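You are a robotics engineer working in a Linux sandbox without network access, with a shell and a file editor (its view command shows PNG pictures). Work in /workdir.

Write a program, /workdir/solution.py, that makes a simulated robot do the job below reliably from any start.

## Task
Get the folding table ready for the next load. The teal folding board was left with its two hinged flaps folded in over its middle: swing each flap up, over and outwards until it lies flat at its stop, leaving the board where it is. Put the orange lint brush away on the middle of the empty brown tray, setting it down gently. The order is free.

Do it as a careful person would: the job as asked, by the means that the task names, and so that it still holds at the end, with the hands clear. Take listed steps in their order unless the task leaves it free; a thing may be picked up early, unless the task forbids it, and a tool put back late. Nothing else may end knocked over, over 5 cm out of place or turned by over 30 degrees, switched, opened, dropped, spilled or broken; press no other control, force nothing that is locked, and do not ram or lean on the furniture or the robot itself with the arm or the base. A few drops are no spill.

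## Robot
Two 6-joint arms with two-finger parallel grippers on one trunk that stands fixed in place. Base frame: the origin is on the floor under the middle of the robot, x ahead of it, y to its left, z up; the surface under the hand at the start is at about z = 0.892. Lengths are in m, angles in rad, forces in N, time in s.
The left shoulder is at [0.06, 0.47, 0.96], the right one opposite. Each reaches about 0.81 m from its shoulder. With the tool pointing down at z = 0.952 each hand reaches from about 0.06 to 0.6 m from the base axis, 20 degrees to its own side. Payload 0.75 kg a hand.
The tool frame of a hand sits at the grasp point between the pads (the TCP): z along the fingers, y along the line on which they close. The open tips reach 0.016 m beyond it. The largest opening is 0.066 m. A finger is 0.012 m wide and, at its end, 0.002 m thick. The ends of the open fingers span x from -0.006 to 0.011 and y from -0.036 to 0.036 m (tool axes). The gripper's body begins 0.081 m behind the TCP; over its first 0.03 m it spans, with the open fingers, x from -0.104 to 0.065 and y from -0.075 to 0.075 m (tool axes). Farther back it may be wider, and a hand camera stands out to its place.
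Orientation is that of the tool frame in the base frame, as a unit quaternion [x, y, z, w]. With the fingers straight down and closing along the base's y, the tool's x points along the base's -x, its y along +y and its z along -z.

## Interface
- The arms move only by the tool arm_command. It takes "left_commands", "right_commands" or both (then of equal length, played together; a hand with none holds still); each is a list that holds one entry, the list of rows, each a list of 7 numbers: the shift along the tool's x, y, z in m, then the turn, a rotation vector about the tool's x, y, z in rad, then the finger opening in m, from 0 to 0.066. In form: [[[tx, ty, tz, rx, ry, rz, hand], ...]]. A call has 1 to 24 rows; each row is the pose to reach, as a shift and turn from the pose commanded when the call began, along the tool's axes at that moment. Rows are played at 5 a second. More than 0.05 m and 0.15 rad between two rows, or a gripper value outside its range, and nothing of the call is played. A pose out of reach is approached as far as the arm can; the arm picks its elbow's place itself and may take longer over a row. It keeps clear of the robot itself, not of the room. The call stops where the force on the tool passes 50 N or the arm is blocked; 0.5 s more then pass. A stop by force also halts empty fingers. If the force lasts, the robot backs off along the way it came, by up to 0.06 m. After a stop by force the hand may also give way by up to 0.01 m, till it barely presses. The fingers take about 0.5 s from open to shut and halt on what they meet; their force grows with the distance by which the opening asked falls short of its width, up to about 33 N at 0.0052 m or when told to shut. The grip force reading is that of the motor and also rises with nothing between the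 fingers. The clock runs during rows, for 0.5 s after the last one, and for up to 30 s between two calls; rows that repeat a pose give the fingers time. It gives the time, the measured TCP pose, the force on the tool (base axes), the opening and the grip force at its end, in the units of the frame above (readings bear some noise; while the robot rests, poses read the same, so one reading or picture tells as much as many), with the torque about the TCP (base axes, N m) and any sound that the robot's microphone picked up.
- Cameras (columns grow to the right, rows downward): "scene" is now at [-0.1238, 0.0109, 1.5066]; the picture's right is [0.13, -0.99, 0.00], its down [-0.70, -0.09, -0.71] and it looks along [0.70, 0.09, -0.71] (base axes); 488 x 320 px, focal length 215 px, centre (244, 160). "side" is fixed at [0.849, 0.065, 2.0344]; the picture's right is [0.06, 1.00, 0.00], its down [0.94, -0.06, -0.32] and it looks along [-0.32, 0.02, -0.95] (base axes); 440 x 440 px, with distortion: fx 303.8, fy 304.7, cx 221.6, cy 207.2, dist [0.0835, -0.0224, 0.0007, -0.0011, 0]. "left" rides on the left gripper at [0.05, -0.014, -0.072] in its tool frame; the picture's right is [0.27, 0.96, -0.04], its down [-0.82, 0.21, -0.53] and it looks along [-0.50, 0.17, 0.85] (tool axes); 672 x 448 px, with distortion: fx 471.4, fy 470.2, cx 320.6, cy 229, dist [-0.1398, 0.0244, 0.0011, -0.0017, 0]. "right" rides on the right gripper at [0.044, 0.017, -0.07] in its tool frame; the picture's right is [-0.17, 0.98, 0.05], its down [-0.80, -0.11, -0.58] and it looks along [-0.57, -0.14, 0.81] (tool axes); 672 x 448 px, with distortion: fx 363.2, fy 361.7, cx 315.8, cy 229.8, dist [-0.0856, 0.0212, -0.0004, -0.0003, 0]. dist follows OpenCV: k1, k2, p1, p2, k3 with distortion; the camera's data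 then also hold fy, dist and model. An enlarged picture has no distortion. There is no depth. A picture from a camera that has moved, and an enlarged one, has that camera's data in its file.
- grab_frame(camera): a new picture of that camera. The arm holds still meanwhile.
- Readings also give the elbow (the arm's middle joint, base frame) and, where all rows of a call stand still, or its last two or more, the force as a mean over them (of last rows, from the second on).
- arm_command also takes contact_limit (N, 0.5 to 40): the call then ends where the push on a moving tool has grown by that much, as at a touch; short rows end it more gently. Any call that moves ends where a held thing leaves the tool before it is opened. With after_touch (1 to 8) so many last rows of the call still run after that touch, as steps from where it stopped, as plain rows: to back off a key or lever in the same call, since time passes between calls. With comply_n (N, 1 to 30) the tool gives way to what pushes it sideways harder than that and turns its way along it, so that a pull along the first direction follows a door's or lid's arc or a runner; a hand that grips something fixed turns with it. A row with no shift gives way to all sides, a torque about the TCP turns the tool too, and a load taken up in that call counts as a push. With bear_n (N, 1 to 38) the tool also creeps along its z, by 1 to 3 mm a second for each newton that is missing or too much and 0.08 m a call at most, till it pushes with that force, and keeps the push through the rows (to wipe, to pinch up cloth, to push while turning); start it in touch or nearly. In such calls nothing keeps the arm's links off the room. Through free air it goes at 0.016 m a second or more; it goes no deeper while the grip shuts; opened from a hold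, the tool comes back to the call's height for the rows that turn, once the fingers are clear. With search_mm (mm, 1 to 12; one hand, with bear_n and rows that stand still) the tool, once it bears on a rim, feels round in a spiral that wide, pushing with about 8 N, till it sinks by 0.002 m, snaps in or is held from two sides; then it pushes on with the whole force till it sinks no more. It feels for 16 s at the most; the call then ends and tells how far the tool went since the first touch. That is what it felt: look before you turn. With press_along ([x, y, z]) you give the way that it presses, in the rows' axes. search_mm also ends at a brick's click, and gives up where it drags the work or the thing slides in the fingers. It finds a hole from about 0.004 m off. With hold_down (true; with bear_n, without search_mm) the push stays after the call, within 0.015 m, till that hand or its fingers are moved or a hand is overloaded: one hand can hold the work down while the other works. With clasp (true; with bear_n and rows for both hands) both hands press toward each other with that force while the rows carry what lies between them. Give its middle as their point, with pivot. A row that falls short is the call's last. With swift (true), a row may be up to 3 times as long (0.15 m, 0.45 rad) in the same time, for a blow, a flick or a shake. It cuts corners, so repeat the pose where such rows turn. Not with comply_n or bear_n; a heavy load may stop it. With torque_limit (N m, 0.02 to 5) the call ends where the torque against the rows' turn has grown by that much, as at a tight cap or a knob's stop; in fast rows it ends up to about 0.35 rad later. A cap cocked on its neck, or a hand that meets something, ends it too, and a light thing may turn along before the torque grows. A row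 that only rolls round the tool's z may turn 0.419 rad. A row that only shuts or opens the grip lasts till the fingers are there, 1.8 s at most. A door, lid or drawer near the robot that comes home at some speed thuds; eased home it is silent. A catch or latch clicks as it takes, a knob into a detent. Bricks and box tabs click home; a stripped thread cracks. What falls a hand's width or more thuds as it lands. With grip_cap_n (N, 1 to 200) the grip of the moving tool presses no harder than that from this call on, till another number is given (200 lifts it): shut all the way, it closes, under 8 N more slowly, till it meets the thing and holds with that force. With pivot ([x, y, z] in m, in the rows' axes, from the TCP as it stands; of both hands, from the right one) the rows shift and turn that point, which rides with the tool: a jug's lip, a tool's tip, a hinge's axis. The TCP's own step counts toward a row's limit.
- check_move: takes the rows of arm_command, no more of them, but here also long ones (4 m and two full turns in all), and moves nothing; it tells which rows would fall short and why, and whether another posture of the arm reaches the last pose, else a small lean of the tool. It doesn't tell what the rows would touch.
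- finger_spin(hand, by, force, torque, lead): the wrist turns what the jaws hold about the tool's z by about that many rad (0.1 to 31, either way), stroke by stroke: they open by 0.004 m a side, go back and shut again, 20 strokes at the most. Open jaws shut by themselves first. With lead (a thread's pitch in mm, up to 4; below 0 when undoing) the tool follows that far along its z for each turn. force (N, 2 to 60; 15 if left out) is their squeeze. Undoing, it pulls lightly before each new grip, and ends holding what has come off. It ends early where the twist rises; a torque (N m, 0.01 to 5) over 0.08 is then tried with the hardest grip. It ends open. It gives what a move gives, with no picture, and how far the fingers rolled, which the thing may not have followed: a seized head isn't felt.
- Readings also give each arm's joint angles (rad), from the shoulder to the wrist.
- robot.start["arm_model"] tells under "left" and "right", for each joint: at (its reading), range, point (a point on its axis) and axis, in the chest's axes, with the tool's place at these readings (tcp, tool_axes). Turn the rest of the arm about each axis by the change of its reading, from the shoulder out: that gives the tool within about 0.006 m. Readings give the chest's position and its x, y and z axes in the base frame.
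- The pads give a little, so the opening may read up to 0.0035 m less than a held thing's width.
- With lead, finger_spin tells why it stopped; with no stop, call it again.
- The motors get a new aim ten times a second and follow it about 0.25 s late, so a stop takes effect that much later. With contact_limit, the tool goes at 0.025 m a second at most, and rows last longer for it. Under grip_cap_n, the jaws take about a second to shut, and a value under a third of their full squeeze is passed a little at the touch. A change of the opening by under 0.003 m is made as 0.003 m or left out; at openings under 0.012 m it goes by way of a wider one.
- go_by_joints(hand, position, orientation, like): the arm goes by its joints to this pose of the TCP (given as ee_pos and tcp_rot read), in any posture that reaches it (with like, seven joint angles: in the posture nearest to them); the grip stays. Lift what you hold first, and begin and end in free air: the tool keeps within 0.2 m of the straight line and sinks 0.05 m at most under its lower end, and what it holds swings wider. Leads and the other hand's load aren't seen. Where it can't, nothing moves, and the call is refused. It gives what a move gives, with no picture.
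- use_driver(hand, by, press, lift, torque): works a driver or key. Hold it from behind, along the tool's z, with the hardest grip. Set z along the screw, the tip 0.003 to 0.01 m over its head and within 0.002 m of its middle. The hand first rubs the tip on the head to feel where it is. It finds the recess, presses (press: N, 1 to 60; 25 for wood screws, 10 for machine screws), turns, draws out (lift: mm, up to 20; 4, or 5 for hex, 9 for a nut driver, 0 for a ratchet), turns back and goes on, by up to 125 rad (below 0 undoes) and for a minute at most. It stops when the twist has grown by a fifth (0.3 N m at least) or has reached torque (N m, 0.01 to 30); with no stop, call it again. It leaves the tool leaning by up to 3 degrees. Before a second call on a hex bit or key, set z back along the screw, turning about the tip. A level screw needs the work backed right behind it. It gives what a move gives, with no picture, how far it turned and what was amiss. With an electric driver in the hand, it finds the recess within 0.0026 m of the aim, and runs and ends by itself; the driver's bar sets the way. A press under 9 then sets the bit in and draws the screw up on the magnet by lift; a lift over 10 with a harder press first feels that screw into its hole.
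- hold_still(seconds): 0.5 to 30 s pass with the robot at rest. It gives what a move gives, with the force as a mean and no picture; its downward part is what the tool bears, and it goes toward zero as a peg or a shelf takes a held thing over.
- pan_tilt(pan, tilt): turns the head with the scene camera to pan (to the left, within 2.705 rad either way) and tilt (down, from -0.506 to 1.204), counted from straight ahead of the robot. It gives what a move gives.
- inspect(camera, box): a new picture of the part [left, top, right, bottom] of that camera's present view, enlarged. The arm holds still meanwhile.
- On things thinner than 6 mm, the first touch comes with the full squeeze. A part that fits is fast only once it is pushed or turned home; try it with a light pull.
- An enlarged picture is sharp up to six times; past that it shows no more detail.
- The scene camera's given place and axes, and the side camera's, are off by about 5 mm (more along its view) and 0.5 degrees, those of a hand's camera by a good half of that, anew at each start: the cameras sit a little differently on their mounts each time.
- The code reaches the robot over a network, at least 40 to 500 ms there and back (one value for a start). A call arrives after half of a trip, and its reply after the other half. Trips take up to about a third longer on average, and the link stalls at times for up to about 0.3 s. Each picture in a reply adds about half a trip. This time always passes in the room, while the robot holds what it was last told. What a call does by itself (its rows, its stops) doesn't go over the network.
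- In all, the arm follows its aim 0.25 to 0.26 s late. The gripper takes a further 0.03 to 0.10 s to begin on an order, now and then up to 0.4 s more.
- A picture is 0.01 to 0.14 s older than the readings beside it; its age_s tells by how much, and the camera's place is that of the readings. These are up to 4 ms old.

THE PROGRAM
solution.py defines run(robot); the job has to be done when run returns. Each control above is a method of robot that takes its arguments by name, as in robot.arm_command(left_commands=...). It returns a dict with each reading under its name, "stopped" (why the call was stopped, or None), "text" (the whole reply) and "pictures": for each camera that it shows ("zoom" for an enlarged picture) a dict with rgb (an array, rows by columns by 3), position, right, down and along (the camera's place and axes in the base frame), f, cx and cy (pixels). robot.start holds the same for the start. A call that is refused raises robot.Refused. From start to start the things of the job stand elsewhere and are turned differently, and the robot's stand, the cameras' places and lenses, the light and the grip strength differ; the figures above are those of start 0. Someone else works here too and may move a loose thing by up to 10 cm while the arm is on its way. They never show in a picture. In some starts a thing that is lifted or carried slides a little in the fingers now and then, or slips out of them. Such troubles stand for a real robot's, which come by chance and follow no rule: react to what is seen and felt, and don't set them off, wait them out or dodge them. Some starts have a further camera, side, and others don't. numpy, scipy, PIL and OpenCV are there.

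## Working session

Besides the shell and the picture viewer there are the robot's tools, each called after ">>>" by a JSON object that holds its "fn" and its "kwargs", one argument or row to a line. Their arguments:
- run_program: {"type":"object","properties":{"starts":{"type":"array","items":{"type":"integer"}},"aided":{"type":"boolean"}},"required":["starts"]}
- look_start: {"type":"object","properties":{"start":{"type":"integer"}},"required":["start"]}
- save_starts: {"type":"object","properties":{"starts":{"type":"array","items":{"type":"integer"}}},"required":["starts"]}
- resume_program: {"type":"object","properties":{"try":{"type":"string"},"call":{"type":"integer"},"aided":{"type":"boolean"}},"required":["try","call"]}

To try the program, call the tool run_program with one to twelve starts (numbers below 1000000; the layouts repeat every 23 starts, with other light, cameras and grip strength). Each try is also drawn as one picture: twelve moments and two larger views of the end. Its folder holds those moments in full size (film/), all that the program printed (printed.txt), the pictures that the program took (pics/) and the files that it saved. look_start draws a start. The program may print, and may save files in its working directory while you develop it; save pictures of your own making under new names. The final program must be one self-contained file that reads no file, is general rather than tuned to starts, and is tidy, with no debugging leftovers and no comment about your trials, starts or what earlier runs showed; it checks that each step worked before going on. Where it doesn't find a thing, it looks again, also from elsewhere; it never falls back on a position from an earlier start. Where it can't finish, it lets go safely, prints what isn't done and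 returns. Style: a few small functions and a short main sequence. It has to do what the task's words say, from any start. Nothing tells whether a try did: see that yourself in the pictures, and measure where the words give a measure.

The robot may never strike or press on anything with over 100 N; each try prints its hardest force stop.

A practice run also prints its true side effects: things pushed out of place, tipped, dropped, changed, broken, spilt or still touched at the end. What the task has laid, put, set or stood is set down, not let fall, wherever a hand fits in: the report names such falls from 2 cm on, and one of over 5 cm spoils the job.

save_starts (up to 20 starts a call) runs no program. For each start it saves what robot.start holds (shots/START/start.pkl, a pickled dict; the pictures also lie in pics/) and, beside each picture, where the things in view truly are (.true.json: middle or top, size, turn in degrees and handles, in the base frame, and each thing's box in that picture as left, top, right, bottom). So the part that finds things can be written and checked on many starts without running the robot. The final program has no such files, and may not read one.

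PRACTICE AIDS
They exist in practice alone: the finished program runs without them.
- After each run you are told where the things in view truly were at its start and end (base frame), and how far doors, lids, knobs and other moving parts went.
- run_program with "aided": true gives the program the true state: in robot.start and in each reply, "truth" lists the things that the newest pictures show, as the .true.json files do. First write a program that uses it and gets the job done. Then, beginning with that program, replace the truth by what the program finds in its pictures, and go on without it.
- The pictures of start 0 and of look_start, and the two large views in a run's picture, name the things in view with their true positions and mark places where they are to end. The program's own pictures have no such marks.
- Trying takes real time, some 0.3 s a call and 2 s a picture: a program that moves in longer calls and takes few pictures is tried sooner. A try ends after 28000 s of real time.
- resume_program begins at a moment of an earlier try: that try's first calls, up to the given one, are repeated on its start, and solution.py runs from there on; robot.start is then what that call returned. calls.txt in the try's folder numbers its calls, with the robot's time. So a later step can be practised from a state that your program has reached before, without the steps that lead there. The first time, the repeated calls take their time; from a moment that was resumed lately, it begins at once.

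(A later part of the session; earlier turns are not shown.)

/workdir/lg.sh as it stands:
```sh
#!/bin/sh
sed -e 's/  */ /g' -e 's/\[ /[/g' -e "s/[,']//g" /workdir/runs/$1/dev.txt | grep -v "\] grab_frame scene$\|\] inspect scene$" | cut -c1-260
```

>>> {"fn": "run_program", "kwargs": {
  "starts": [0,1,3],
  "aided": true
}}

```text
start 0: the program ran to its end; ended at 114 s after 53 calls; force stops 3, the hardest at 50 N; side effects: amenity tray was pushed out of place; amenity tray is still touched; picture: runs/007_start0/film.png
truly, at the start (base frame, m): folding board right flap middle [0.839, 0.339, 0.948], turned to 140.8 degrees (shut 0.0, open 160.0); folding board left flap middle [0.837, 0.404, 0.931], turned to 160.0 degrees (shut 0.0, open 160.0); lint brush middle [0.512, 0.216, 0.911], turned -95.0 degrees; amenity tray middle [0.409, -0.02, 0.899], turned 145.0 degrees; sock pair middle [0.435, 0.536, 0.901]; sock pair middle [0.436, 0.688, 0.901]; laundry token middle [0.64, -0.359, 0.897], turned 103.0 degrees
truly, at the end (base frame, m): folding board right flap middle [0.839, 0.339, 0.948], turned to 140.8 degrees (shut 0.0, open 160.0); folding board left flap middle [0.837, 0.404, 0.931], turned to 160.0 degrees (shut 0.0, open 160.0); lint brush middle [0.512, 0.216, 0.911], turned -95.0 degrees; amenity tray middle [0.211, -0.042, 0.873], turned -179.0 degrees; sock pair middle [0.435, 0.536, 0.901]; sock pair middle [0.436, 0.688, 0.901]
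truly, parts that move: folding board right flap turns from 0 (shut) to 160 (open) degrees: 140.8 at the start, 140.8 to 140.8 on the way, 140.8 at the end; folding board left flap turns from 0 (shut) to 160 (open) degrees: 160 at the start, 160 to 160 on the way, 160 at the end
readings are from after the stop); the commanded pose is now the measured one).
   [19] t=40.1 arm_command ['stops so far: 1, the hardest at 50 N']
   [20] t=42.4 go_by_joints ['stops so far: 1, the hardest at 50 N']
   [24] t=48.3 arm_command ['stops so far: 1, the hardest at 50 N']
   [26] t=51.5 arm_command ['stops so far: 1, the hardest at 50 N']
   [28] t=54.7 arm_command ['stops so far: 1, the hardest at 50 N']
   [30] t=57.9 arm_command ['stops so far: 1, the hardest at 50 N']
   [31] t=59.4 go_by_joints ['stops so far: 1, the hardest at 50 N']
   [32] t=64.7 arm_command ['stops so far: 1, the hardest at 50 N']
   [33] t=69.9 arm_command ['stops so far: 1, the hardest at 50 N']
   [34] t=72.6 arm_command ['stops so far: 1, the hardest at 50 N']
   [35] t=74.5 arm_command ['stops so far: 2, the hardest at 50 N', 'stopped in row 6 (right hand): the force on the tool passed its limit at 50 N (the readings are from after the stop); the commanded pose is now the measured one']
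Trouble: the right arm fell short (stopped in row 6 (right hand): the force on the tool passed its limit at 50 N (the readings are from after the stop); the commanded pose is now the measured one).
   [36] t=77.2 arm_command ['stops so far: 2, the hardest at 50 N']
   [37] t=79.5 go_by_joints ['stops so far: 2, the hardest at 50 N']
   [41] t=85.9 arm_command ['stops so far: 2, the hardest at 50 N']
   [43] t=89.0 arm_command ['stops so far: 2, the hardest at 50 N']
   [45] t=92.0 arm_command ['stops so far: 2, the hardest at 50 N']
   [47] t=95.2 arm_command ['stops so far: 2, the hardest at 50 N']
   [48] t=96.8 go_by_joints ['stops so far: 2, the hardest at 50 N']
   [49] t=102.2 arm_command ['stops so far: 2, the hardest at 50 N']
   [50] t=107.5 arm_command ['stops so far: 2, the hardest at 50 N']
   [51] t=109.3 arm_command ['stops so far: 3, the hardest at 50 N', 'stopped in row 6 (right hand): the force on the tool passed its limit at 50 N (the readings are from after the stop); the commanded pose is now the measured one']
Trouble: the right arm fell short (stopped in row 6 (right hand): the force on the tool passed its limit at 50 N (the readings are from after the stop); the commanded pose is now the measured one).
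   [52] t=112.0 arm_command ['stops so far: 3, the hardest at 50 N']
   [53] t=114.3 go_by_joints ['stops so far: 3, the hardest at 50 N']
Not done: the flaps of the folding board do not both lie flat.
Not done: the lint brush is not on the middle of the tray.

start 1: the program ran to its end; ended at 349 s after 189 calls; force stops 0; side effects: none; picture: runs/007_start1/film.png
truly, at the start (base frame, m): folding board right flap middle [0.815, 0.069, 0.852], turned to 140.8 degrees (shut 0.0, open 160.0); folding board left flap middle [0.813, 0.129, 0.837], turned to 160.0 degrees (shut 0.0, open 160.0); lint brush middle [0.442, -0.004, 0.819], turned 172.0 degrees; amenity tray middle [0.442, -0.182, 0.808], turned -172.0 degrees; sock pair middle [0.446, 0.243, 0.81]; sock pair middle [0.444, 0.381, 0.81]
truly, at the end (base frame, m): folding board right flap middle [0.827, -0.021, 0.804], turned to -0.0 degrees (shut 0.0, open 160.0); folding board left flap middle [0.817, 0.242, 0.804], turned to -0.0 degrees (shut 0.0, open 160.0); lint brush middle [0.442, -0.183, 0.823], turned -172.0 degrees; amenity tray middle [0.442, -0.182, 0.808], turned -172.0 degrees; sock pair middle [0.444, 0.381, 0.81]; face cloth middle [0.471, 0.62, 0.804], its own corners [[0.62, 0.513, 0.804], [0.582, 0.755, 0.804], [0.335, 0.721, 0.806], [0.374, 0.479, 0.804]], 100% lying open
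truly, parts that move: folding board right flap turns from 0 (shut) to 160 (open) degrees: 140.8 at the start, -0 to 140.8 on the way, -0 at the end; folding board left flap turns from 0 (shut) to 160 (open) degrees: 160 at the start, -0 to 160 on the way, -0 at the end
Trouble: the brush is no longer where it was.
Trouble: the fingers did not get down beside the brush.
Trouble: the fingers did not get down beside the brush.
   [164] t=291.3 arm_command ['heard: thud']
   [178] t=331.4 arm_command ['heard: thud']

start 3: the program ran to its end; ended at 78 s after 33 calls; force stops 3, the hardest at 60 N; side effects: none; picture: runs/007_start3/film.png
truly, at the start (base frame, m): folding board right flap middle [0.804, -0.463, 0.985], turned to 140.8 degrees (shut 0.0, open 160.0); folding board left flap middle [0.809, -0.391, 0.967], turned to 160.0 degrees (shut 0.0, open 160.0); lint brush middle [0.406, -0.514, 0.941], turned -128.0 degrees; amenity tray middle [0.416, -0.763, 0.93], turned -104.0 degrees; sock pair middle [0.411, -0.217, 0.933]; face cloth middle [0.49, 0.205, 0.926], its own corners [[0.643, 0.065, 0.926], [0.632, 0.342, 0.926], [0.35, 0.337, 0.929], [0.361, 0.06, 0.926]], 100% lying open; sock pair middle [0.428, -0.061, 0.933]
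truly, at the end (base frame, m): folding board right flap middle [0.804, -0.463, 0.985], turned to 140.8 degrees (shut 0.0, open 160.0); folding board left flap middle [0.809, -0.391, 0.967], turned to 160.0 degrees (shut 0.0, open 160.0); lint brush middle [0.406, -0.514, 0.941], turned -128.0 degrees; amenity tray middle [0.416, -0.763, 0.93], turned -104.0 degrees; sock pair middle [0.411, -0.217, 0.933]; face cloth middle [0.49, 0.205, 0.926], its own corners [[0.643, 0.065, 0.926], [0.632, 0.342, 0.926], [0.35, 0.337, 0.929], [0.361, 0.06, 0.926]], 100% lying open; room key card middle [0.557, -0.685, 0.924], turned -100.0 degrees
truly, parts that move: folding board right flap turns from 0 (shut) to 160 (open) degrees: 140.8 at the start, 140.8 to 140.8 on the way, 140.8 at the end; folding board left flap turns from 0 (shut) to 160 (open) degrees: 160 at the start, 160 to 160 on the way, 160 at the end
   [11] t=25.5 arm_command ['stops so far: 1, the hardest at 59 N', 'stopped in row 6 (left hand): the force on the tool passed its limit at 59 N (the readings are from after the stop); the commanded pose is now the measured one']
Trouble: the left arm fell short (stopped in row 6 (left hand): the force on the tool passed its limit at 59 N (the readings are from after the stop); the commanded pose is now the measured one).
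   [12] t=28.4 arm_command ['stops so far: 1, the hardest at 59 N']
   [13] t=30.5 go_by_joints ['stops so far: 1, the hardest at 59 N']
   [17] t=37.6 arm_command ['stops so far: 1, the hardest at 59 N']
   [18] t=42.8 arm_command ['stops so far: 1, the hardest at 59 N']
   [19] t=45.3 arm_command ['stops so far: 1, the hardest at 59 N']
   [20] t=47.4 arm_command ['stops so far: 2, the hardest at 60 N', 'stopped in row 6 (left hand): the force on the tool passed its limit at 60 N (the readings are from after the stop); the commanded pose is now the measured one']
Trouble: the left arm fell short (stopped in row 6 (left hand): the force on the tool passed its limit at 60 N (the readings are from after the stop); the commanded pose is now the measured one).
   [21] t=50.3 arm_command ['stops so far: 2, the hardest at 60 N']
   [22] t=52.4 go_by_joints ['stops so far: 2, the hardest at 60 N']
   [26] t=59.5 arm_command ['stops so far: 2, the hardest at 60 N']
   [27] t=64.9 arm_command ['stops so far: 2, the hardest at 60 N']
   [28] t=67.4 arm_command ['stops so far: 2, the hardest at 60 N']
   [29] t=69.9 arm_command ['stops so far: 2, the hardest at 60 N']
   [31] t=72.9 arm_command ['stops so far: 3, the hardest at 60 N', 'stopped in row 8 (left hand): the force on the tool passed its limit at 59 N (the readings are from after the stop); the commanded pose is now the measured one']
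Trouble: the left arm fell short (stopped in row 8 (left hand): the force on the tool passed its limit at 59 N (the readings are from after the stop); the commanded pose is now the measured one).
   [32] t=75.8 arm_command ['stops so far: 3, the hardest at 60 N']
   [33] t=78.0 go_by_joints ['stops so far: 3, the hardest at 60 N']
Not done: the flaps of the folding board do not both lie flat.
Not done: the lint brush is not on the middle of the tray.
```

```bash
cd /workdir && ./lg.sh 007_start0 | head -30; echo; ./lg.sh 007_start3 | head -20; echo; ./lg.sh 007_start1
```

```text
 [1] t=3 l [0.285 0.456 1.214] err [-0.9 1. 3.5] w 0.0659 F [10. 0. 10.] (right (140.8 [0.84 0.295])) (left (160.0 [0.836 0.461])) (lint ([0.512 0.216 0.911] -95.0 0)) (amenity ([0.409 -0.02 0.899] 145.0 0))
 [3] t=7 r [0.215 -0.471 1.233] err [-0.2 0.6 1.4] w 0.0659 F [7. 1. 13.]
 match board [0.5775 0.3698 0.9015] yaw 1.9 size 0.1663 flaps 160.0 141.2 cost 0.4 share 1.00
 match board [0.5755 0.372 0.9015] yaw 1.8 size 0.1662 flaps 164.4 139.0 cost 4.2 share 1.00
 [8] t=14 l [0.478 0.423 1.091] err [-0.7 1.2 -1.5] w 0.0659 F [1. 0. 7.]
 [9] grab_frame left
 [10] t=17 l [0.459 0.382 1.086] err [-0.6 -0.5 -0.4] w 0.0659 F [14. -2. 5.]
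 [11] grab_frame left
 [12] t=20 l [0.466 0.348 1.09 ] err [1. -1. 1.6] w 0.0659 F [-12. 7. -8.]
 [13] grab_frame left
 [14] t=24 l [0.373 0.375 1.192] err [0.8 -0.6 -0.6] w 0.0659 F [10. -4. 9.]
 [17] t=35 r [0.324 -0.019 0.898] err [3.8 -0.4 24.6] w 0.0648 F [-9. -24. 16.] (amenity ([0.41 -0.006 0.899] 149.0 0))
 [18] t=37.2 arm_command [stops so far: 1 the hardest at 50 N stopped in row 6 (right hand): the force on the tool passed its limit at 50 N (the readings are from after the stop); the commanded pose is now the measured one]
Trouble: the right arm fell short (stopped in row 6 (right hand): the force on the tool passed its limit at 50 N (the readings are from after the stop); the commanded pose is now the measured one).
 [19] t=40.1 arm_command [stops so far: 1 the hardest at 50 N]
 [19] t=40 r [0.297 -0.061 1.002] err [-4.1 3.8 -5.1] w 0.0659 F [12. 32. 8.] (amenity ([0.398 -0.026 0.899] 149.0 0)) (amenity ([0.377 -0.022 0.899] 156.0 0))
 [20] t=42.4 go_by_joints [stops so far: 1 the hardest at 50 N]
 match board [0.5775 0.3701 0.9015] yaw 1.9 size 0.1668 flaps 163.9 140.7 cost 0.4 share 1.00
 match board [0.5755 0.3722 0.9015] yaw 1.8 size 0.1665 flaps 166.8 139.2 cost 3.7 share 1.00
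 [24] t=48.3 arm_command [stops so far: 1 the hardest at 50 N]
 [24] t=48 l [0.478 0.423 1.091] err [-1.2 2.5 -0.6] w 0.0659 F [-0. 1. 5.]
 [25] grab_frame left
 [26] t=51.5 arm_command [stops so far: 1 the hardest at 50 N]
 [26] t=52 l [0.458 0.382 1.086] err [0.4 -2.4 -0.1] w 0.0659 F [15. -3. 7.]
 [27] grab_frame left
 [28] t=54.7 arm_command [stops so far: 1 the hardest at 50 N]
 [28] t=55 l [0.466 0.348 1.09 ] err [-1.7 -0.9 0.2] w 0.0659 F [-12. 8. -8.]
 [29] grab_frame left
 [30] t=57.9 arm_command [stops so far: 1 the hardest at 50 N]
 [30] t=58 l [0.37 0.376 1.19 ] err [0. 0. 0.7] w 0.0659 F [11. -4. 8.]

 [1] t=3 l [0.215 0.47 1.233] err [-0.5 0.1 1.4] w 0.0660 F [6. 1. 11.] (right (140.8 [0.8 -0.511])) (left (160.0 [0.814 -0.33])) (lint ([0.406 -0.514 0.941] -128.0 0)) (amenity ([0.416 -0.763 0.93] -104.0 0))
 [3] t=7 r [0.217 -0.358 1.305] err [-4.1 -1.6 1.2] w 0.0660 F [6. 3. 16.]
 match board [0.5033 -0.3767 0.9374] yaw -4.3 size 0.1759 flaps 159.5 140.2 cost 1.9 share 1.00
 match board [0.5009 -0.3789 0.9374] yaw -4.3 size 0.1774 flaps 160.1 140.9 cost 3.2 share 1.00
 [9] t=21 l [0.304 -0.025 0.926] err [4.5 5.7 14.1] w 0.0639 F [4. 3. 16.]
 [10] t=23 l [0.304 -0.025 0.926] err [-4.5 -7.8 13.9] w 0.0660 F [-10. 20. -3.]
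 [11] t=25.5 arm_command [stops so far: 1 the hardest at 59 N stopped in row 6 (left hand): the force on the tool passed its limit at 59 N (the readings are from after the stop); the commanded pose is now the measured one]
Trouble: the left arm fell short (stopped in row 6 (left hand): the force on the tool passed its limit at 59 N (the readings are from after the stop); the commanded pose is now the measured one).
 [12] t=28.4 arm_command [stops so far: 1 the hardest at 59 N]
 [12] t=28 l [0.268 0.043 1.029] err [2.6 0.9 -2.9] w 0.0660 F [16. -28. 10.]
 [13] t=30.5 go_by_joints [stops so far: 1 the hardest at 59 N]
 match board [0.5033 -0.3763 0.9374] yaw -4.4 size 0.1766 flaps 160.2 140.4 cost 1.2 share 1.00
 match board [0.5009 -0.379 0.9374] yaw -4.3 size 0.1774 flaps 160.1 140.8 cost 3.0 share 1.00
 [17] t=37.6 arm_command [stops so far: 1 the hardest at 59 N]
 [18] t=42.8 arm_command [stops so far: 1 the hardest at 59 N]
 [18] t=43 l [0.304 -0.025 0.926] err [6.9 6.5 14.1] w 0.0635 F [1. 10. 17.]
 [19] t=45.3 arm_command [stops so far: 1 the hardest at 59 N]
 [19] t=45 l [0.304 -0.025 0.926] err [-7.6 -8.7 14.6] w 0.0660 F [-9. 18. -2.]
 [20] t=47.4 arm_command [stops so far: 2 the hardest at 60 N stopped in row 6 (left hand): the force on the tool passed its limit at 60 N (the readings are from after the stop); the commanded pose is now the measured one]
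Trouble: the left arm fell short (stopped in row 6 (left hand): the force on the tool passed its limit at 60 N (the readings are from after the stop); the commanded pose is now the measured one).

 [1] t=3 l [0.312 0.25 1.167] err [-0.3 0.8 5.4] w 0.0660 F [12. -10. 10.] (right (140.8 [0.817 0.03])) (left (160.0 [0.811 0.18])) (lint ([0.442 -0.004 0.819] 172.0 0)) (amenity ([0.442 -0.182 0.808] -172.0 0))
 [3] t=7 r [0.229 -0.18 1.206] err [-1.1 -0.7 5.5] w 0.0660 F [7. 12. 11.]
 match board [0.551 0.0901 0.8263] yaw 2.0 size 0.1445 flaps 160.8 142.0 cost 2.5 share 1.00
 match board [0.5496 0.0902 0.8263] yaw 2.1 size 0.1445 flaps 159.9 141.0 cost 1.4 share 1.00
 [9] t=17 l [0.472 0.164 1.018] err [0.2 -0.1 0.1] w 0.0660 F [-13. 9. -4.]
 [10] grab_frame left
 [11] t=20 l [0.444 0.14 1.011] err [-0.3 -0.1 -2.2] w 0.0660 F [15. -13. 3.]
 [12] grab_frame left
 [13] t=23 l [0.436 0.096 1.013] err [-0.4 0.4 2.4] w 0.0660 F [-11. 16. -5.]
 [14] grab_frame left
 [15] t=26 l [0.371 0.15 1.151] err [0.8 -3.2 -2.9] w 0.0660 F [10. -15. 8.]
 [18] t=39 r [0.394 0.06 0.971] err [-3.5 -1.4 1.5] w 0.0660 F [-8. -22. -2.]
 [19] grab_frame right
 [20] t=42 r [0.436 0.023 0.999] err [4.1 1. -4.9] w 0.0660 F [12. 21. 2.]
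 [21] grab_frame right
 [22] t=44 r [0.472 -0.004 1.007] err [0.5 -0.6 3.4] w 0.0660 F [15. 17. 2.]
 [23] grab_frame right
 [24] t=46 r [0.41 -0.079 1.158] err [-1.9 -0.2 -1.7] w 0.0660 F [12. 13. 7.]
CAL board [0.5835 0.0993 0.801 ] yaw 2.2 size 0.1518 flaps 159.9 140.8 cost 16.7 share 0.99 {scene: array([-0.8 2.2 2.4 1.5 -5.1 2.9]) left: array([-0.7 2.4 -2.9 -7.1 0.7 0.1 32.3 3.9 14.7]) right: array([4.3 1.5 -2.8 -0.8 -4.4 -0.2 25.1 -18.7 -58.9])}
 match tray [0.4427 -0.18 0.801 ] yaw 7.9 size 0.1995 cost 0.3 share 1.00
 match tray [0.4428 -0.18 0.801 ] yaw 7.9 size 0.1999 cost 4.3 share 0.99
 match brush [0.442 -0.0005 0.801 ] yaw -8.2 size 0.1194 cost 0.3 share 1.00
 match brush [0.443 -0.0004 0.801 ] yaw -7.8 size 0.1179 cost 1.7 share 1.00
PLAN grasp tray [0.4428 -0.18 0.801 ] 0.28 right [3.1416 0. -2.8416]
 [32] t=63 r [0.4 -0.038 0.878] err [1.6 -0. -1.1] w 0.0660 F [-16. -25. -2.] (lint ([0.495 0.048 0.819] 174.0 0))
 [33] t=66 r [0.425 0.002 0.883] err [-2.3 0.5 -4.3] w 0.0660 F [15. 21. -2.]
 [34] grab_frame right
 match brush [0.4492 0.0573 0.801 ] yaw -6.1 size 0.1174 cost 117.0 share 0.67
Trouble: the brush is no longer where it was.
 [35] t=68 r [0.387 -0.026 1.05 ] err [-1.3 -0.7 2.1] w 0.0660 F [15. 24. 8.]
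 match tray [0.4427 -0.18 0.801 ] yaw 7.8 size 0.1996 cost 0.3 share 1.00
 match tray [0.4428 -0.1801 0.801 ] yaw 7.9 size 0.1998 cost 4.2 share 0.99
 match brush [0.4945 0.0516 0.801 ] yaw -5.8 size 0.1197 cost 0.7 share 1.00
 match brush [0.4963 0.0513 0.801 ] yaw -6.2 size 0.1179 cost 1.3 share 1.00
PLAN grasp tray [0.4428 -0.1801 0.801 ] 1006.66 right [-0. 0.15 2.4416]
PLAN grasp spot [0.4 -0.04 0.801] 0.20 left [3.1416 0. -2.8416]
 [43] t=84 l [0.479 0.053 0.963] err [-2. 0.9 0.7] w 0.0660 F [-17. 20. -4.]
 [44] t=86 l [0.479 0.053 0.883] err [0.5 -1.8 0.8] w 0.0660 F [3. -3. 5.]
 [45] grab_frame left
 match brush [0.4945 0.051 0.801 ] yaw -6.2 size 0.1180 cost 1.5 share 1.00
 [46] t=88 l [0.483 0.052 0.863] err [0.8 1.6 -2.7] w 0.0660 F [-5. 5. 4.]
 [47] t=88 l [0.483 0.052 0.863] err [0.4 1. -3.4] w 0.0660 F [18. -20. -3.]
 [48] t=89 l [0.483 0.052 0.863] err [-1.2 0.2 -0.9] w 0.0660 F [10. -10. -5.]
 [49] t=90 l [0.485 0.052 0.853] err [2.3 -2.1 7.2] w 0.0660 F [-14. 15. 1.]
 [50] t=92 l [0.488 0.052 0.844] err [1.8 -1. 5.3] w 0.0660 F [-1. 1. 4.]
 [51] t=93 l [0.491 0.051 0.835] err [2.9 -1.8 6.7] w 0.0660 F [-11. 12. 3.]
Trouble: the fingers did not get down beside the brush.
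 [52] t=96 l [0.453 0.079 1.01 ] err [0.6 -1.4 2.8] w 0.0660 F [16. -19. 5.]
 match tray [0.4427 -0.18 0.801 ] yaw 7.9 size 0.1996 cost 0.3 share 1.00
 match tray [0.4428 -0.1801 0.801 ] yaw 7.9 size 0.1998 cost 4.2 share 0.99
 match brush [0.4951 0.0515 0.801 ] yaw -5.6 size 0.1201 cost 0.2 share 1.00
 match brush [0.4963 0.0513 0.801 ] yaw -6.2 size 0.1180 cost 1.3 share 1.00
PLAN grasp tray [0.4428 -0.1801 0.801 ] 1006.65 right [-0. 0.15 2.4416]
PLAN grasp spot [0.4 -0.04 0.801] 0.20 left [3.1416 0. -2.8416]
 [60] t=112 l [0.479 0.053 0.963] err [0.4 0.9 0.7] w 0.0660 F [-18. 20. -4.]
 [61] t=114 l [0.479 0.053 0.883] err [-1.3 -1.4 1.8] w 0.0660 F [1. -2. 6.]
 [62] grab_frame left
 match brush [0.4947 0.051 0.801 ] yaw -6.2 size 0.1179 cost 1.3 share 1.00
 [63] t=115 l [0.483 0.052 0.863] err [-1. 1.1 -4.6] w 0.0660 F [-16. 16. 2.]
 [64] t=116 l [0.483 0.052 0.863] err [2.9 0.3 -0.3] w 0.0660 F [-3. 5. -6.]
 [65] t=117 l [0.488 0.052 0.854] err [-0.8 -1.2 4.2] w 0.0660 F [-17. 16. 2.]
 [66] t=118 l [0.49 0.052 0.844] err [-0.5 -1.6 3.7] w 0.0660 F [-16. 16. 2.]
 [67] t=119 l [0.492 0.051 0.835] err [-1.1 -1.5 4.9] w 0.0660 F [-13. 14. 3.]
Trouble: the fingers did not get down beside the brush.
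 [68] t=122 l [0.45 0.079 1.008] err [-2.9 0.6 0.4] w 0.0660 F [16. -17. 2.]
 match tray [0.4427 -0.18 0.801 ] yaw 7.9 size 0.1996 cost 0.3 share 1.00
 match tray [0.4428 -0.1801 0.801 ] yaw 7.9 size 0.1998 cost 4.1 share 0.99
 match brush [0.495 0.0516 0.801 ] yaw -5.8 size 0.1198 cost 0.2 share 1.00
 match brush [0.4964 0.0513 0.801 ] yaw -6.2 size 0.1179 cost 1.2 share 1.00
PLAN grasp tray [0.4428 -0.1801 0.801 ] 1006.66 right [-0. 0.15 2.4416]
PLAN grasp spot [0.4 -0.04 0.801] 0.20 left [3.1416 0. -2.8416]
 [76] t=138 l [0.479 0.053 0.963] err [1.1 2.2 1.5] w 0.0660 F [-16. 18. -5.]
 [77] t=140 l [0.479 0.053 0.883] err [-1.8 -2.6 -0.6] w 0.0660 F [2. -2. 7.]
 [78] grab_frame left
 match brush [0.4944 0.051 0.801 ] yaw -6.3 size 0.1180 cost 1.2 share 1.00
 [79] t=142 l [0.483 0.052 0.863] err [-0.9 -0.6 0.5] w 0.0660 F [2. -3. 5.]
 [80] t=143 l [0.484 0.052 0.856] err [1. 0. 0.] w 0.0660 F [-10. 11. 4.]
 [81] t=144 l [0.487 0.051 0.848] err [1.2 0.6 -0.4] w 0.0660 F [-16. 16. 2.]
 [82] t=145 l [0.489 0.051 0.841] err [1.9 0.4 -0.8] w 0.0660 F [-16. 16. 2.]
 [83] t=146 l [0.492 0.051 0.833] err [2.9 -1.3 3.7] w 0.0660 F [-5. 4. 4.]
 [84] t=147 l [0.494 0.051 0.825] err [0.5 0.2 -0.2] w 0.0660 F [-16. 17. 3.]
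 [86] t=150 l [0.496 0.051 0.86 ] err [0.6 1.7 -6.3] w 0.0432 F [1. -1. -10.] (lint ([0.496 0.047 0.819] 174.0 0)) (lint ([0.497 0.049 0.842] 174.0 3))
 [87] t=151 l [0.491 0.05 0.86 ] err [-0. 0.6 -1.4] w 0.0432 F [21. -22. -4.] (lint ([0.491 0.047 0.847] 174.0 3))
 [88] t=154 l [0.4 -0.04 0.86] err [1. -2. 6.2] w 0.0432 F [-14. 24. -2.] (lint ([0.4 -0.046 0.854] 155.0 3))
 [89] t=155 l [0.4 -0.04 0.86] err [-1.8 0.3 -0.1] w 0.0432 F [-1. 3. 3.] (lint ([0.398 -0.043 0.847] 155.0 3))
 [90] t=156 l [0.398 -0.04 0.856] err [0.2 -0.4 -1.1] w 0.0432 F [2. -3. 6.] (lint ([0.398 -0.043 0.843] 154.0 3))
 [91] t=157 l [0.398 -0.04 0.853] err [0.4 -0.8 -0.2] w 0.0432 F [-0. 1. 4.] (lint ([0.398 -0.043 0.84] 155.0 3))
 [92] t=158 l [0.398 -0.04 0.849] err [0.8 0.2 -1.9] w 0.0432 F [-5. 8. 2.] (lint ([0.398 -0.043 0.835] 155.0 3))
 [93] t=159 l [0.398 -0.04 0.845] err [0.1 1. -2. ] w 0.0432 F [5. -7. 4.] (lint ([0.397 -0.042 0.831] 155.0 3))
 [94] t=160 l [0.398 -0.04 0.842] err [-0.8 -0.2 -2.3] w 0.0432 F [-7. 12. 3.] (lint ([0.397 -0.043 0.827] 155.0 3))
 [95] t=161 l [0.398 -0.04 0.838] err [-0.7 -0.8 -2.1] w 0.0432 F [2. -4. 4.] (lint ([0.397 -0.044 0.824] 155.0 3))
 [96] t=162 l [0.398 -0.04 0.834] err [0.2 -0.2 0.2] w 0.0432 F [-8. 11. 4.] (lint ([0.398 -0.043 0.822] 155.0 3))
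 [97] t=163 l [0.398 -0.04 0.83 ] err [0.2 -0.2 3.9] w 0.0432 F [-11. 18. 4.]
 [98] t=165 l [0.398 -0.04 0.827] err [0.6 -0.8 5. ] w 0.0432 F [2. -4. 8.] (lint ([0.398 -0.044 0.82] 155.0 1))
 [100] t=169 l [0.366 -0.003 0.998] err [0.8 -1.1 -1.3] w 0.0660 F [11. -21. 2.] (lint ([0.398 -0.044 0.819] 155.0 0))
 match tray [0.4427 -0.18 0.801 ] yaw 7.9 size 0.1996 cost 0.3 share 1.00
 match tray [0.4428 -0.18 0.801 ] yaw 7.9 size 0.1999 cost 4.2 share 0.99
 match failed: the brush is not where it was expected
 match brush [0.3974 -0.0405 0.801 ] yaw -25.6 size 0.1194 cost 0.2 share 1.00
 match brush [0.3992 -0.0406 0.801 ] yaw -25.5 size 0.1176 cost 0.9 share 1.00
PLAN grasp tray [0.4428 -0.18 0.801 ] 0.00 right [-0. 0. 3.1416]
 [107] t=182 r [0.399 -0.041 0.965] err [-1. 1.7 0.4] w 0.0660 F [-17. -24. -7.]
 [108] t=184 r [0.399 -0.041 0.885] err [0.4 -2.1 -1.1] w 0.0660 F [1. 3. 7.]
 [109] grab_frame right
 match brush [0.4004 -0.0418 0.801 ] yaw -25.6 size 0.1189 cost 0.9 share 1.00
 [110] t=186 r [0.4 -0.042 0.865] err [1. 0.1 1.9] w 0.0660 F [1. 3. 6.]
 [111] t=187 r [0.401 -0.042 0.859] err [-0.9 -0.4 -1.9] w 0.0660 F [2. 4. 5.]
 [112] t=188 r [0.401 -0.042 0.851] err [-0.4 0.6 -1. ] w 0.0660 F [-8. -9. 3.]
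 [113] t=190 r [0.401 -0.042 0.842] err [1.9 0.9 0.8] w 0.0660 F [-10. -12. 2.]
 [114] t=191 r [0.401 -0.042 0.834] err [0.6 -1.2 0.7] w 0.0660 F [1. 1. 4.]
 [115] t=192 r [0.4 -0.042 0.825] err [-0.3 -0.9 -0.8] w 0.0660 F [-6. -9. 3.]
 [117] t=195 r [0.401 -0.042 0.86 ] err [-1.6 -0.3 -4.6] w 0.0432 F [3. 3. -8.] (lint ([0.398 -0.045 0.85] 155.0 0))
 [118] t=199 r [0.443 -0.18 0.86 ] err [0.4 0.1 -0.3] w 0.0432 F [17. 13. -3.] (lint ([0.44 -0.184 0.854] -172.0 1))
 match tray [0.4432 -0.18 0.801 ] yaw 8.0 size 0.1988 cost 1.0 share 0.99
 match tray [0.4427 -0.18 0.801 ] yaw 7.9 size 0.1996 cost 22.7 share 0.88
 [121] t=200 r [0.443 -0.18 0.856] err [0.8 -1.7 2.3] w 0.0432 F [-1. 1. 2.] (lint ([0.441 -0.185 0.852] -172.0 1))
 [122] t=202 r [0.443 -0.18 0.853] err [1.1 -0.3 3.6] w 0.0432 F [2. 2. 5.] (lint ([0.441 -0.183 0.849] -172.0 0))
 [123] t=204 r [0.443 -0.18 0.849] err [1.6 0.6 2. ] w 0.0432 F [-4. -4. 3.] (lint ([0.442 -0.183 0.845] -172.0 0))
 [124] t=205 r [0.443 -0.18 0.845] err [1.9 0.9 2.9] w 0.0432 F [2. 1. 6.] (lint ([0.442 -0.183 0.842] -172.0 0))
 [125] t=206 r [0.443 -0.18 0.842] err [0.8 0. 2.3] w 0.0432 F [2. 2. 5.] (lint ([0.441 -0.183 0.837] -172.0 1))
 [126] t=207 r [0.443 -0.18 0.838] err [1. 0.2 2.5] w 0.0432 F [2. 2. 5.] (lint ([0.441 -0.183 0.834] -172.0 1))
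 [127] t=208 r [0.443 -0.18 0.834] err [1. 0.2 3. ] w 0.0432 F [3. 1. 5.] (lint ([0.441 -0.183 0.83] -172.0 1))
 [128] t=209 r [0.443 -0.18 0.831] err [1. 0.2 3.8] w 0.0432 F [2. 2. 5.] (lint ([0.441 -0.183 0.828] -172.0 1))
 [129] t=210 r [0.443 -0.18 0.827] err [0.8 0. 3.1] w 0.0432 F [0. 1. 5.] (lint ([0.441 -0.183 0.823] -172.0 1))
 [130] t=211 r [0.443 -0.18 0.823] err [1.5 0.5 6.5] w 0.0432 F [1. 1. 11.] (lint ([0.441 -0.183 0.823] -172.0 0))
 [132] t=215 r [0.412 -0.204 0.974] err [-1.2 -0.5 0.9] w 0.0660 F [13. 11. -0.] (lint ([0.442 -0.183 0.823] -172.0 0))
 match tray [0.4427 -0.1799 0.801 ] yaw 7.9 size 0.1989 cost 0.3 share 1.00
 match tray [0.4429 -0.18 0.801 ] yaw 7.9 size 0.1998 cost 4.3 share 0.99
 match failed: the brush is not where it was expected
 match brush [0.4479 -0.1825 0.801 ] yaw 8.1 size 0.1162 cost 0.1 share 1.00
 match brush [0.4453 -0.1811 0.801 ] yaw 8.4 size 0.1186 cost 1.8 share 1.00
 match board [0.5853 0.099 0.801 ] yaw 2.2 size 0.1508 flaps 159.7 140.8 cost 0.2 share 1.00
 match board [0.5835 0.0992 0.801 ] yaw 2.2 size 0.1517 flaps 159.4 140.7 cost 1.1 share 1.00
PLAN swing right l+1/0/35:21.0 l+1/93/0:0.2 l-1/93/0:0.3 -> left 7 yaw [-57. -57.] dip [46. 46.]
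 [141] t=230 l [0.561 0.158 1.015] err [-1.1 -1.2 1.6] w 0.0660 F [-16. 9. -2.]
 [142] t=232 l [0.561 0.158 0.965] err [-0.2 2.7 -2.6] w 0.0660 F [1. -1. 6.]
 [143] grab_frame left
 match board [0.5837 0.0998 0.801 ] yaw 2.3 size 0.1522 flaps 159.9 140.9 cost 1.8 share 0.99
 [144] t=235 l [0.583 0.123 0.902] err [1.1 -2. 2.3] w 0.0336 F [-15. 9. 2.]
 [145] t=236 l [0.583 0.123 0.902] err [1.1 -0.8 1.2] w 0.0336 F [3. -3. 2.]
 [146] t=238 l [0.596 0.1 0.883] err [-2.3 0.7 -2.2] w 0.0336 F [-16. 10. 3.]
 [147] t=241 l [0.597 0.059 0.91 ] err [2.7 3.6 -0. ] w 0.0243 F [-22. 14. 1.] (right (118.6 [0.817 0.03]))
 [148] t=243 l [0.6 0.026 0.911] err [-2.5 -1.3 -0.9] w 0.0354 F [-23. 16. -0.] (right (97.5 [0.817 0.029])) (left (160.0 [0.811 0.179]))
 [149] t=247 l [0.588 0.027 0.937] err [-1.9 -2.8 -6. ] w 0.0354 F [24. -15. -4.] (right (95.5 [0.817 0.029]))
 [150] t=250 l [0.522 0.088 1.088] err [0.1 -2.1 -1.4] w 0.0660 F [19. -12. 4.]
 match board [0.5842 0.0975 0.801 ] yaw 2.1 size 0.1499 flaps 153.0 94.1 cost 1.3 share 1.00
 match board [0.5837 0.0983 0.801 ] yaw 2.6 size 0.1505 flaps 158.7 93.0 cost 10.7 share 1.00
PLAN swing right r+1/0/0:2.3 r-1/0/0:2.3 l+1/0/35:21.5 l-1/0/35:71.8 r+1/0/35:2.4 r-1/0/35:2.5 -> right 12 yaw [17. 17.] dip [29. 52.]
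 [156] t=270 r [0.515 0.005 1.025] err [0.4 -0.6 2.1] w 0.0660 F [-12. -15. -0.]
 [157] t=272 r [0.515 0.005 0.975] err [-0.7 -0.9 -2. ] w 0.0660 F [1. 3. 6.]
 [158] grab_frame right
 match board [0.5812 0.0987 0.801 ] yaw 2.9 size 0.1481 flaps 149.0 98.6 cost 14.4 share 0.96
 [159] t=275 r [0.565 0.02 0.926] err [-0.1 1.8 0.8] w 0.0354 F [-13. -16. 4.]
 [160] t=277 r [0.593 0.021 0.911] err [0.4 -0.2 -0.3] w 0.0354 F [-16. -18. 4.]
 [161] t=281 r [0.591 -0.028 0.907] err [-0.6 -1.3 -8.7] w 0.0207 F [-10. -9. -5.] (right (57.6 [0.817 0.029]))
 [162] t=284 r [0.599 -0.066 0.854] err [-1.3 -0.6 6.6] w 0.0339 F [2. 1. 5.] (right (24.5 [0.817 0.03])) (left (160.0 [0.811 0.18]))
 [163] t=288 r [0.614 -0.068 0.832] err [2.3 0.9 1.6] w 0.0549 F [-20. -18. 3.] (right (5.7 [0.823 0.038])) (left (160.0 [0.82 0.188]))
 [164] t=291.3 arm_command [heard: thud]
 [164] t=291 r [0.591 -0.075 0.832] err [1.9 2.3 1.4] w 0.0546 F [21. 17. -5.] (right (-0.0 [0.823 0.039])) (left (160.0 [0.82 0.189]))
 [165] t=294 r [0.531 -0.108 0.995] err [2.2 2.8 -0.5] w 0.0639 F [14. 13. -2.]
 match board [0.5929 0.1117 0.801 ] yaw 1.3 size 0.1501 flaps 154.1 0.0 cost 2.5 share 1.00
 match board [0.5908 0.112 0.801 ] yaw 1.3 size 0.1511 flaps 159.0 -0.8 cost 2.7 share 1.00
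PLAN swing left l+1/0/0:4.2 l-1/0/0:4.1 l+1/0/35:4.0 l-1/0/35:4.3 l+1/93/0:1.0 l-1/93/0:0.8 -> left 18 yaw [6. 29.] dip [34. 52.]
 [171] t=315 l [0.528 0.089 0.961] err [0.2 -1.4 2.3] w 0.0660 F [-9. 10. 2.]
 [172] t=316 l [0.528 0.089 0.911] err [-1.6 -0.4 -2.4] w 0.0660 F [2. -2. 6.]
 [173] grab_frame left
 match board [0.5899 0.112 0.801 ] yaw 1.3 size 0.1510 flaps 158.5 -4.0 cost 14.4 share 0.96
 [174] t=319 l [0.578 0.094 0.857] err [1.7 1.8 0.8] w 0.0468 F [-14. 14. 5.]
 [175] t=321 l [0.605 0.103 0.854] err [-0.6 -0.7 -0.8] w 0.0468 F [-16. 13. 4.]
 [176] t=325 l [0.595 0.13 0.894] err [-1.1 1.1 -6.7] w 0.0240 F [17. -19. -8.] (right (-0.0 [0.824 0.039])) (left (135.1 [0.821 0.189]))
 [177] t=328 l [0.593 0.195 0.923] err [0.5 0.7 2.2] w 0.0180 F [14. -13. -5.] (left (92.4 [0.821 0.189]))
 [178] t=331.4 arm_command [heard: thud]
 [178] t=331 l [0.599 0.261 0.891] err [-0.2 -1.4 3.8] w 0.0351 F [-4. 5. 4.] (left (-0.0 [0.821 0.189]))
 [179] t=336 l [0.608 0.275 0.832] err [4. 0.7 4.9] w 0.0489 F [-15. 10. 6.] (right (-0.0 [0.825 0.038])) (left (-0.0 [0.821 0.188]))
 [180] t=338 l [0.607 0.266 0.832] err [3.2 2.3 5.5] w 0.0546 F [-14. 11. 5.] (right (-0.0 [0.826 0.036])) (left (-0.0 [0.821 0.186]))
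 [181] t=341 l [0.586 0.254 0.832] err [1.7 2.8 -0.3] w 0.0546 F [18. -10. -5.] (right (-0.0 [0.825 0.035])) (left (-0.0 [0.819 0.186]))
 [182] t=344 l [0.525 0.261 0.977] err [-1. -0.6 -1.2] w 0.0639 F [14. -10. -3.]
 match board [0.5942 0.1052 0.801 ] yaw 2.3 size 0.1514 flaps -1.7 -1.2 cost 1.8 share 1.00
 match board [0.5911 0.1046 0.801 ] yaw 2.2 size 0.1507 flaps 0.1 -0.9 cost 1.5 share 1.00
 match tray [0.4427 -0.18 0.801 ] yaw 7.9 size 0.1990 cost 0.3 share 1.00
 match tray [0.4428 -0.18 0.801 ] yaw 7.9 size 0.1998 cost 4.2 share 0.99
 match brush [0.4447 -0.1814 0.805 ] yaw 8.2 size 0.1152 cost 0.1 share 1.00
 match brush [0.4421 -0.18 0.805 ] yaw 8.3 size 0.1180 cost 1.9 share 1.00
```

View /workdir/runs/007_start0/film.png

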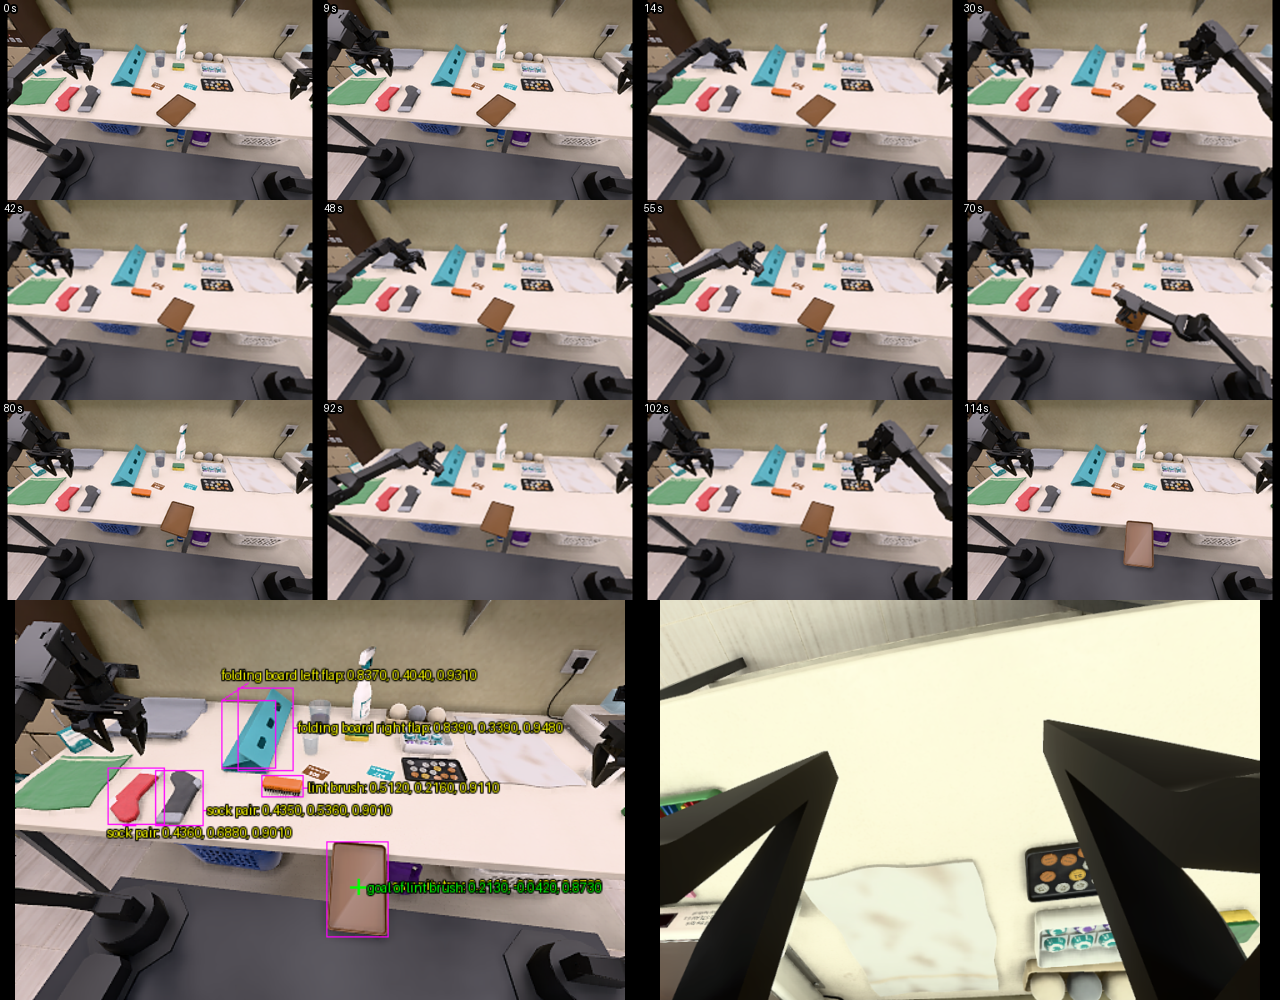

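View /workdir/runs/007_start1/film.png

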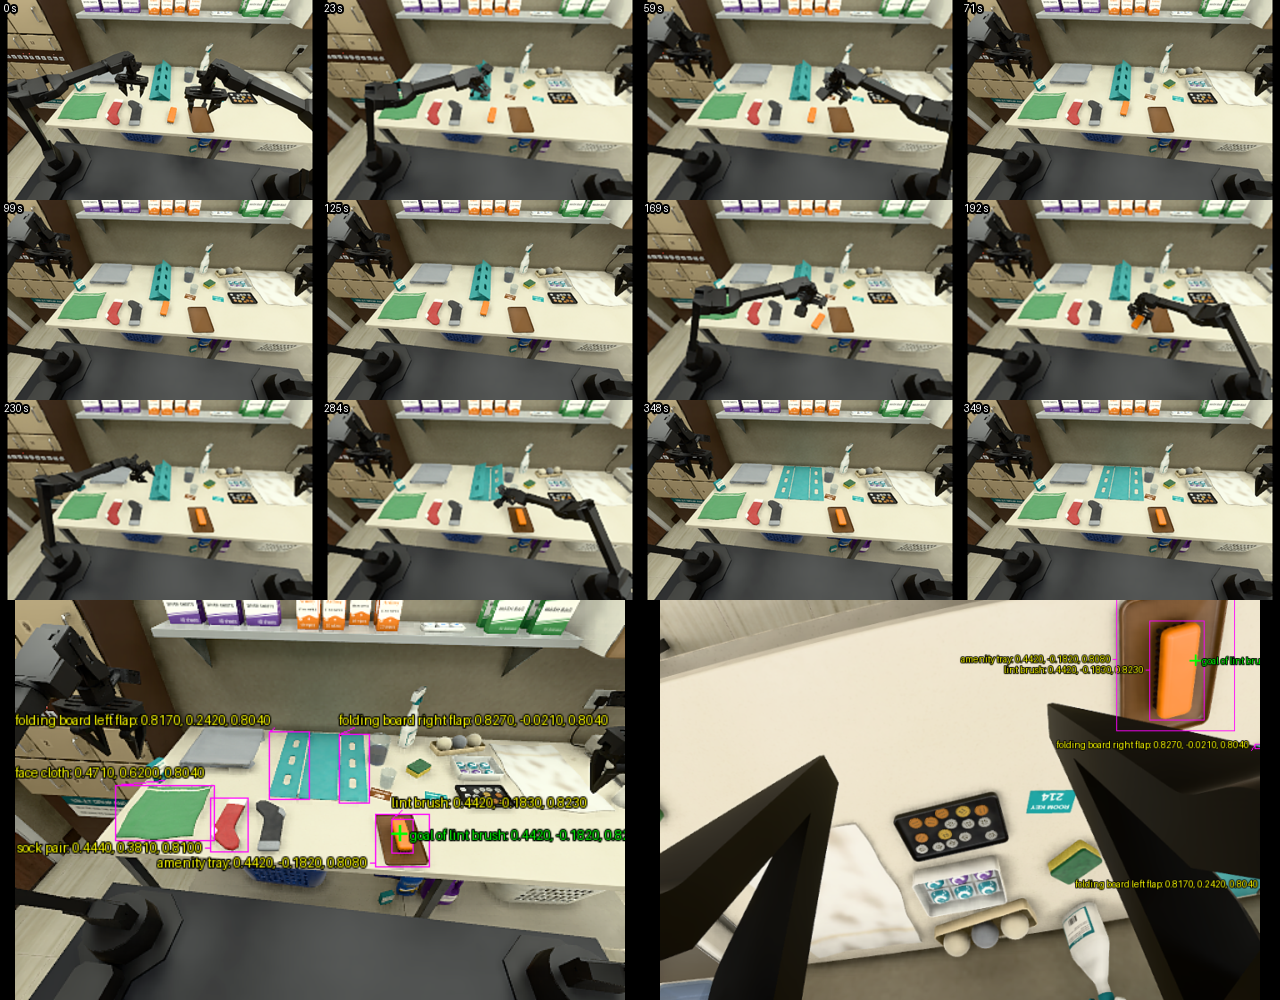

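```bash
cd /workdir && ls runs/007_start1 runs/007_start1/film; cat truth.py | head -40; cat mont.py; grep -n "def true_board" -A25 vis.py
```

```text
runs/007_start1:
calls.txt
dev.txt
film
film.png
log.pkl
pics
printed.txt
solution.py

runs/007_start1/film:
00_0s.png
01_23s.png
02_59s.png
03_71s.png
04_99s.png
05_125s.png
06_169s.png
07_192s.png
08_230s.png
09_284s.png
10_348s.png
11_349s.png
import json,glob,pickle,numpy as np
def things(s):
    th={}
    for f in glob.glob(f'/workdir/shots/{s}/pics/*.true.json'):
        for t in json.load(open(f))['things']: th[t['name']]=t
    return th
def board(th):
    L,R=th['folding board left flap'],th['folding board right flap']
    pl,pr=np.array(L['pivot']),np.array(R['pivot'])
    v=pl-pr;W=np.linalg.norm(v);v/=W;u=np.array([v[1],-v[0],0])
    return pl,pr,u,v,W,L,R
if __name__=='__main__':
  for s in range(20):
    th=things(s);pl,pr,u,v,W,L,R=board(th);z=th['lint brush']['foot_top_z'][0]
    B=np.array([u,v,[0,0,1]])
    cup=th.get('dosing cup')
    print(s,'W %.3f'%W,'yaw %.3f'%np.arctan2(u[1],u[0]),'piv %.3f'%((pl[2]-z)/W),np.round(B@(L['centre']-pl)/W,3),np.round(B@(L['handles'][0]-pl)/W,3),np.round(B@(R['centre']-pr)/W,3),np.round(B@(R['handles'][0]-pr)/W,3), np.round(B@(cup['centre']-pr),3) if cup else '', round(th['lint brush']['size'][0]/th['amenity tray']['size'][0],3),round(th['lint brush']['size'][0]/W,3))
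import sys,cv2,numpy as np
def mont(files,cols,out,scale=1,labels=None):
    ims=[cv2.imread(f) if isinstance(f,str) else f for f in files]
    ims=[cv2.resize(i,None,fx=scale,fy=scale,interpolation=cv2.INTER_CUBIC if scale>1 else cv2.INTER_AREA) for i in ims]
    h=max(i.shape[0] for i in ims);w=max(i.shape[1] for i in ims)
    rows=(len(ims)+cols-1)//cols
    M=np.zeros((rows*h,cols*w,3),np.uint8)
    for k,i in enumerate(ims):
        M[k//cols*h:k//cols*h+i.shape[0],k%cols*w:k%cols*w+i.shape[1]]=i
        l=labels[k] if labels else (files[k][-28:] if isinstance(files[k],str) else str(k))
        cv2.putText(M,str(l),(k%cols*w+3,k//cols*h+14),0,.45,(0,0,0),3);cv2.putText(M,str(l),(k%cols*w+3,k//cols*h+14),0,.45,(0,255,255),1)
    cv2.imwrite(out,M)
if __name__=='__main__':
    mont(sys.argv[4:],int(sys.argv[2]),sys.argv[1],float(sys.argv[3]))
54:def true_board(truth):
55-    T={t['name']:t for t in truth} if isinstance(truth,list) else truth
56-    pl,pr=np.array(T['folding board left flap']['pivot']),np.array(T['folding board right flap']['pivot'])
57-    v=pl-pr;W=np.linalg.norm(v);v/=W;u=np.array([v[1],-v[0],0])
58-    hl,hr=np.array(T['folding board left flap']['handles'][0]),np.array(T['folding board right flap']['handles'][0])
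59-    M=np.array([[1.5385,.5,.067],[1.5385,-.5,.067],[1.5385-1.344,.5-.639,.067+.281],[1.5385-1.344,-.5+.513,.067+.476]])
60-    X=np.array([pl,pr,hl,hr])
61-    r=least_squares(lambda x:(x[:3]+x[4]*M@Rot.from_euler('z',x[3]).as_matrix().T-X).ravel(),[.6,0,.8,0,.16]).x
62-    return r[:3],r[3],r[4]
```

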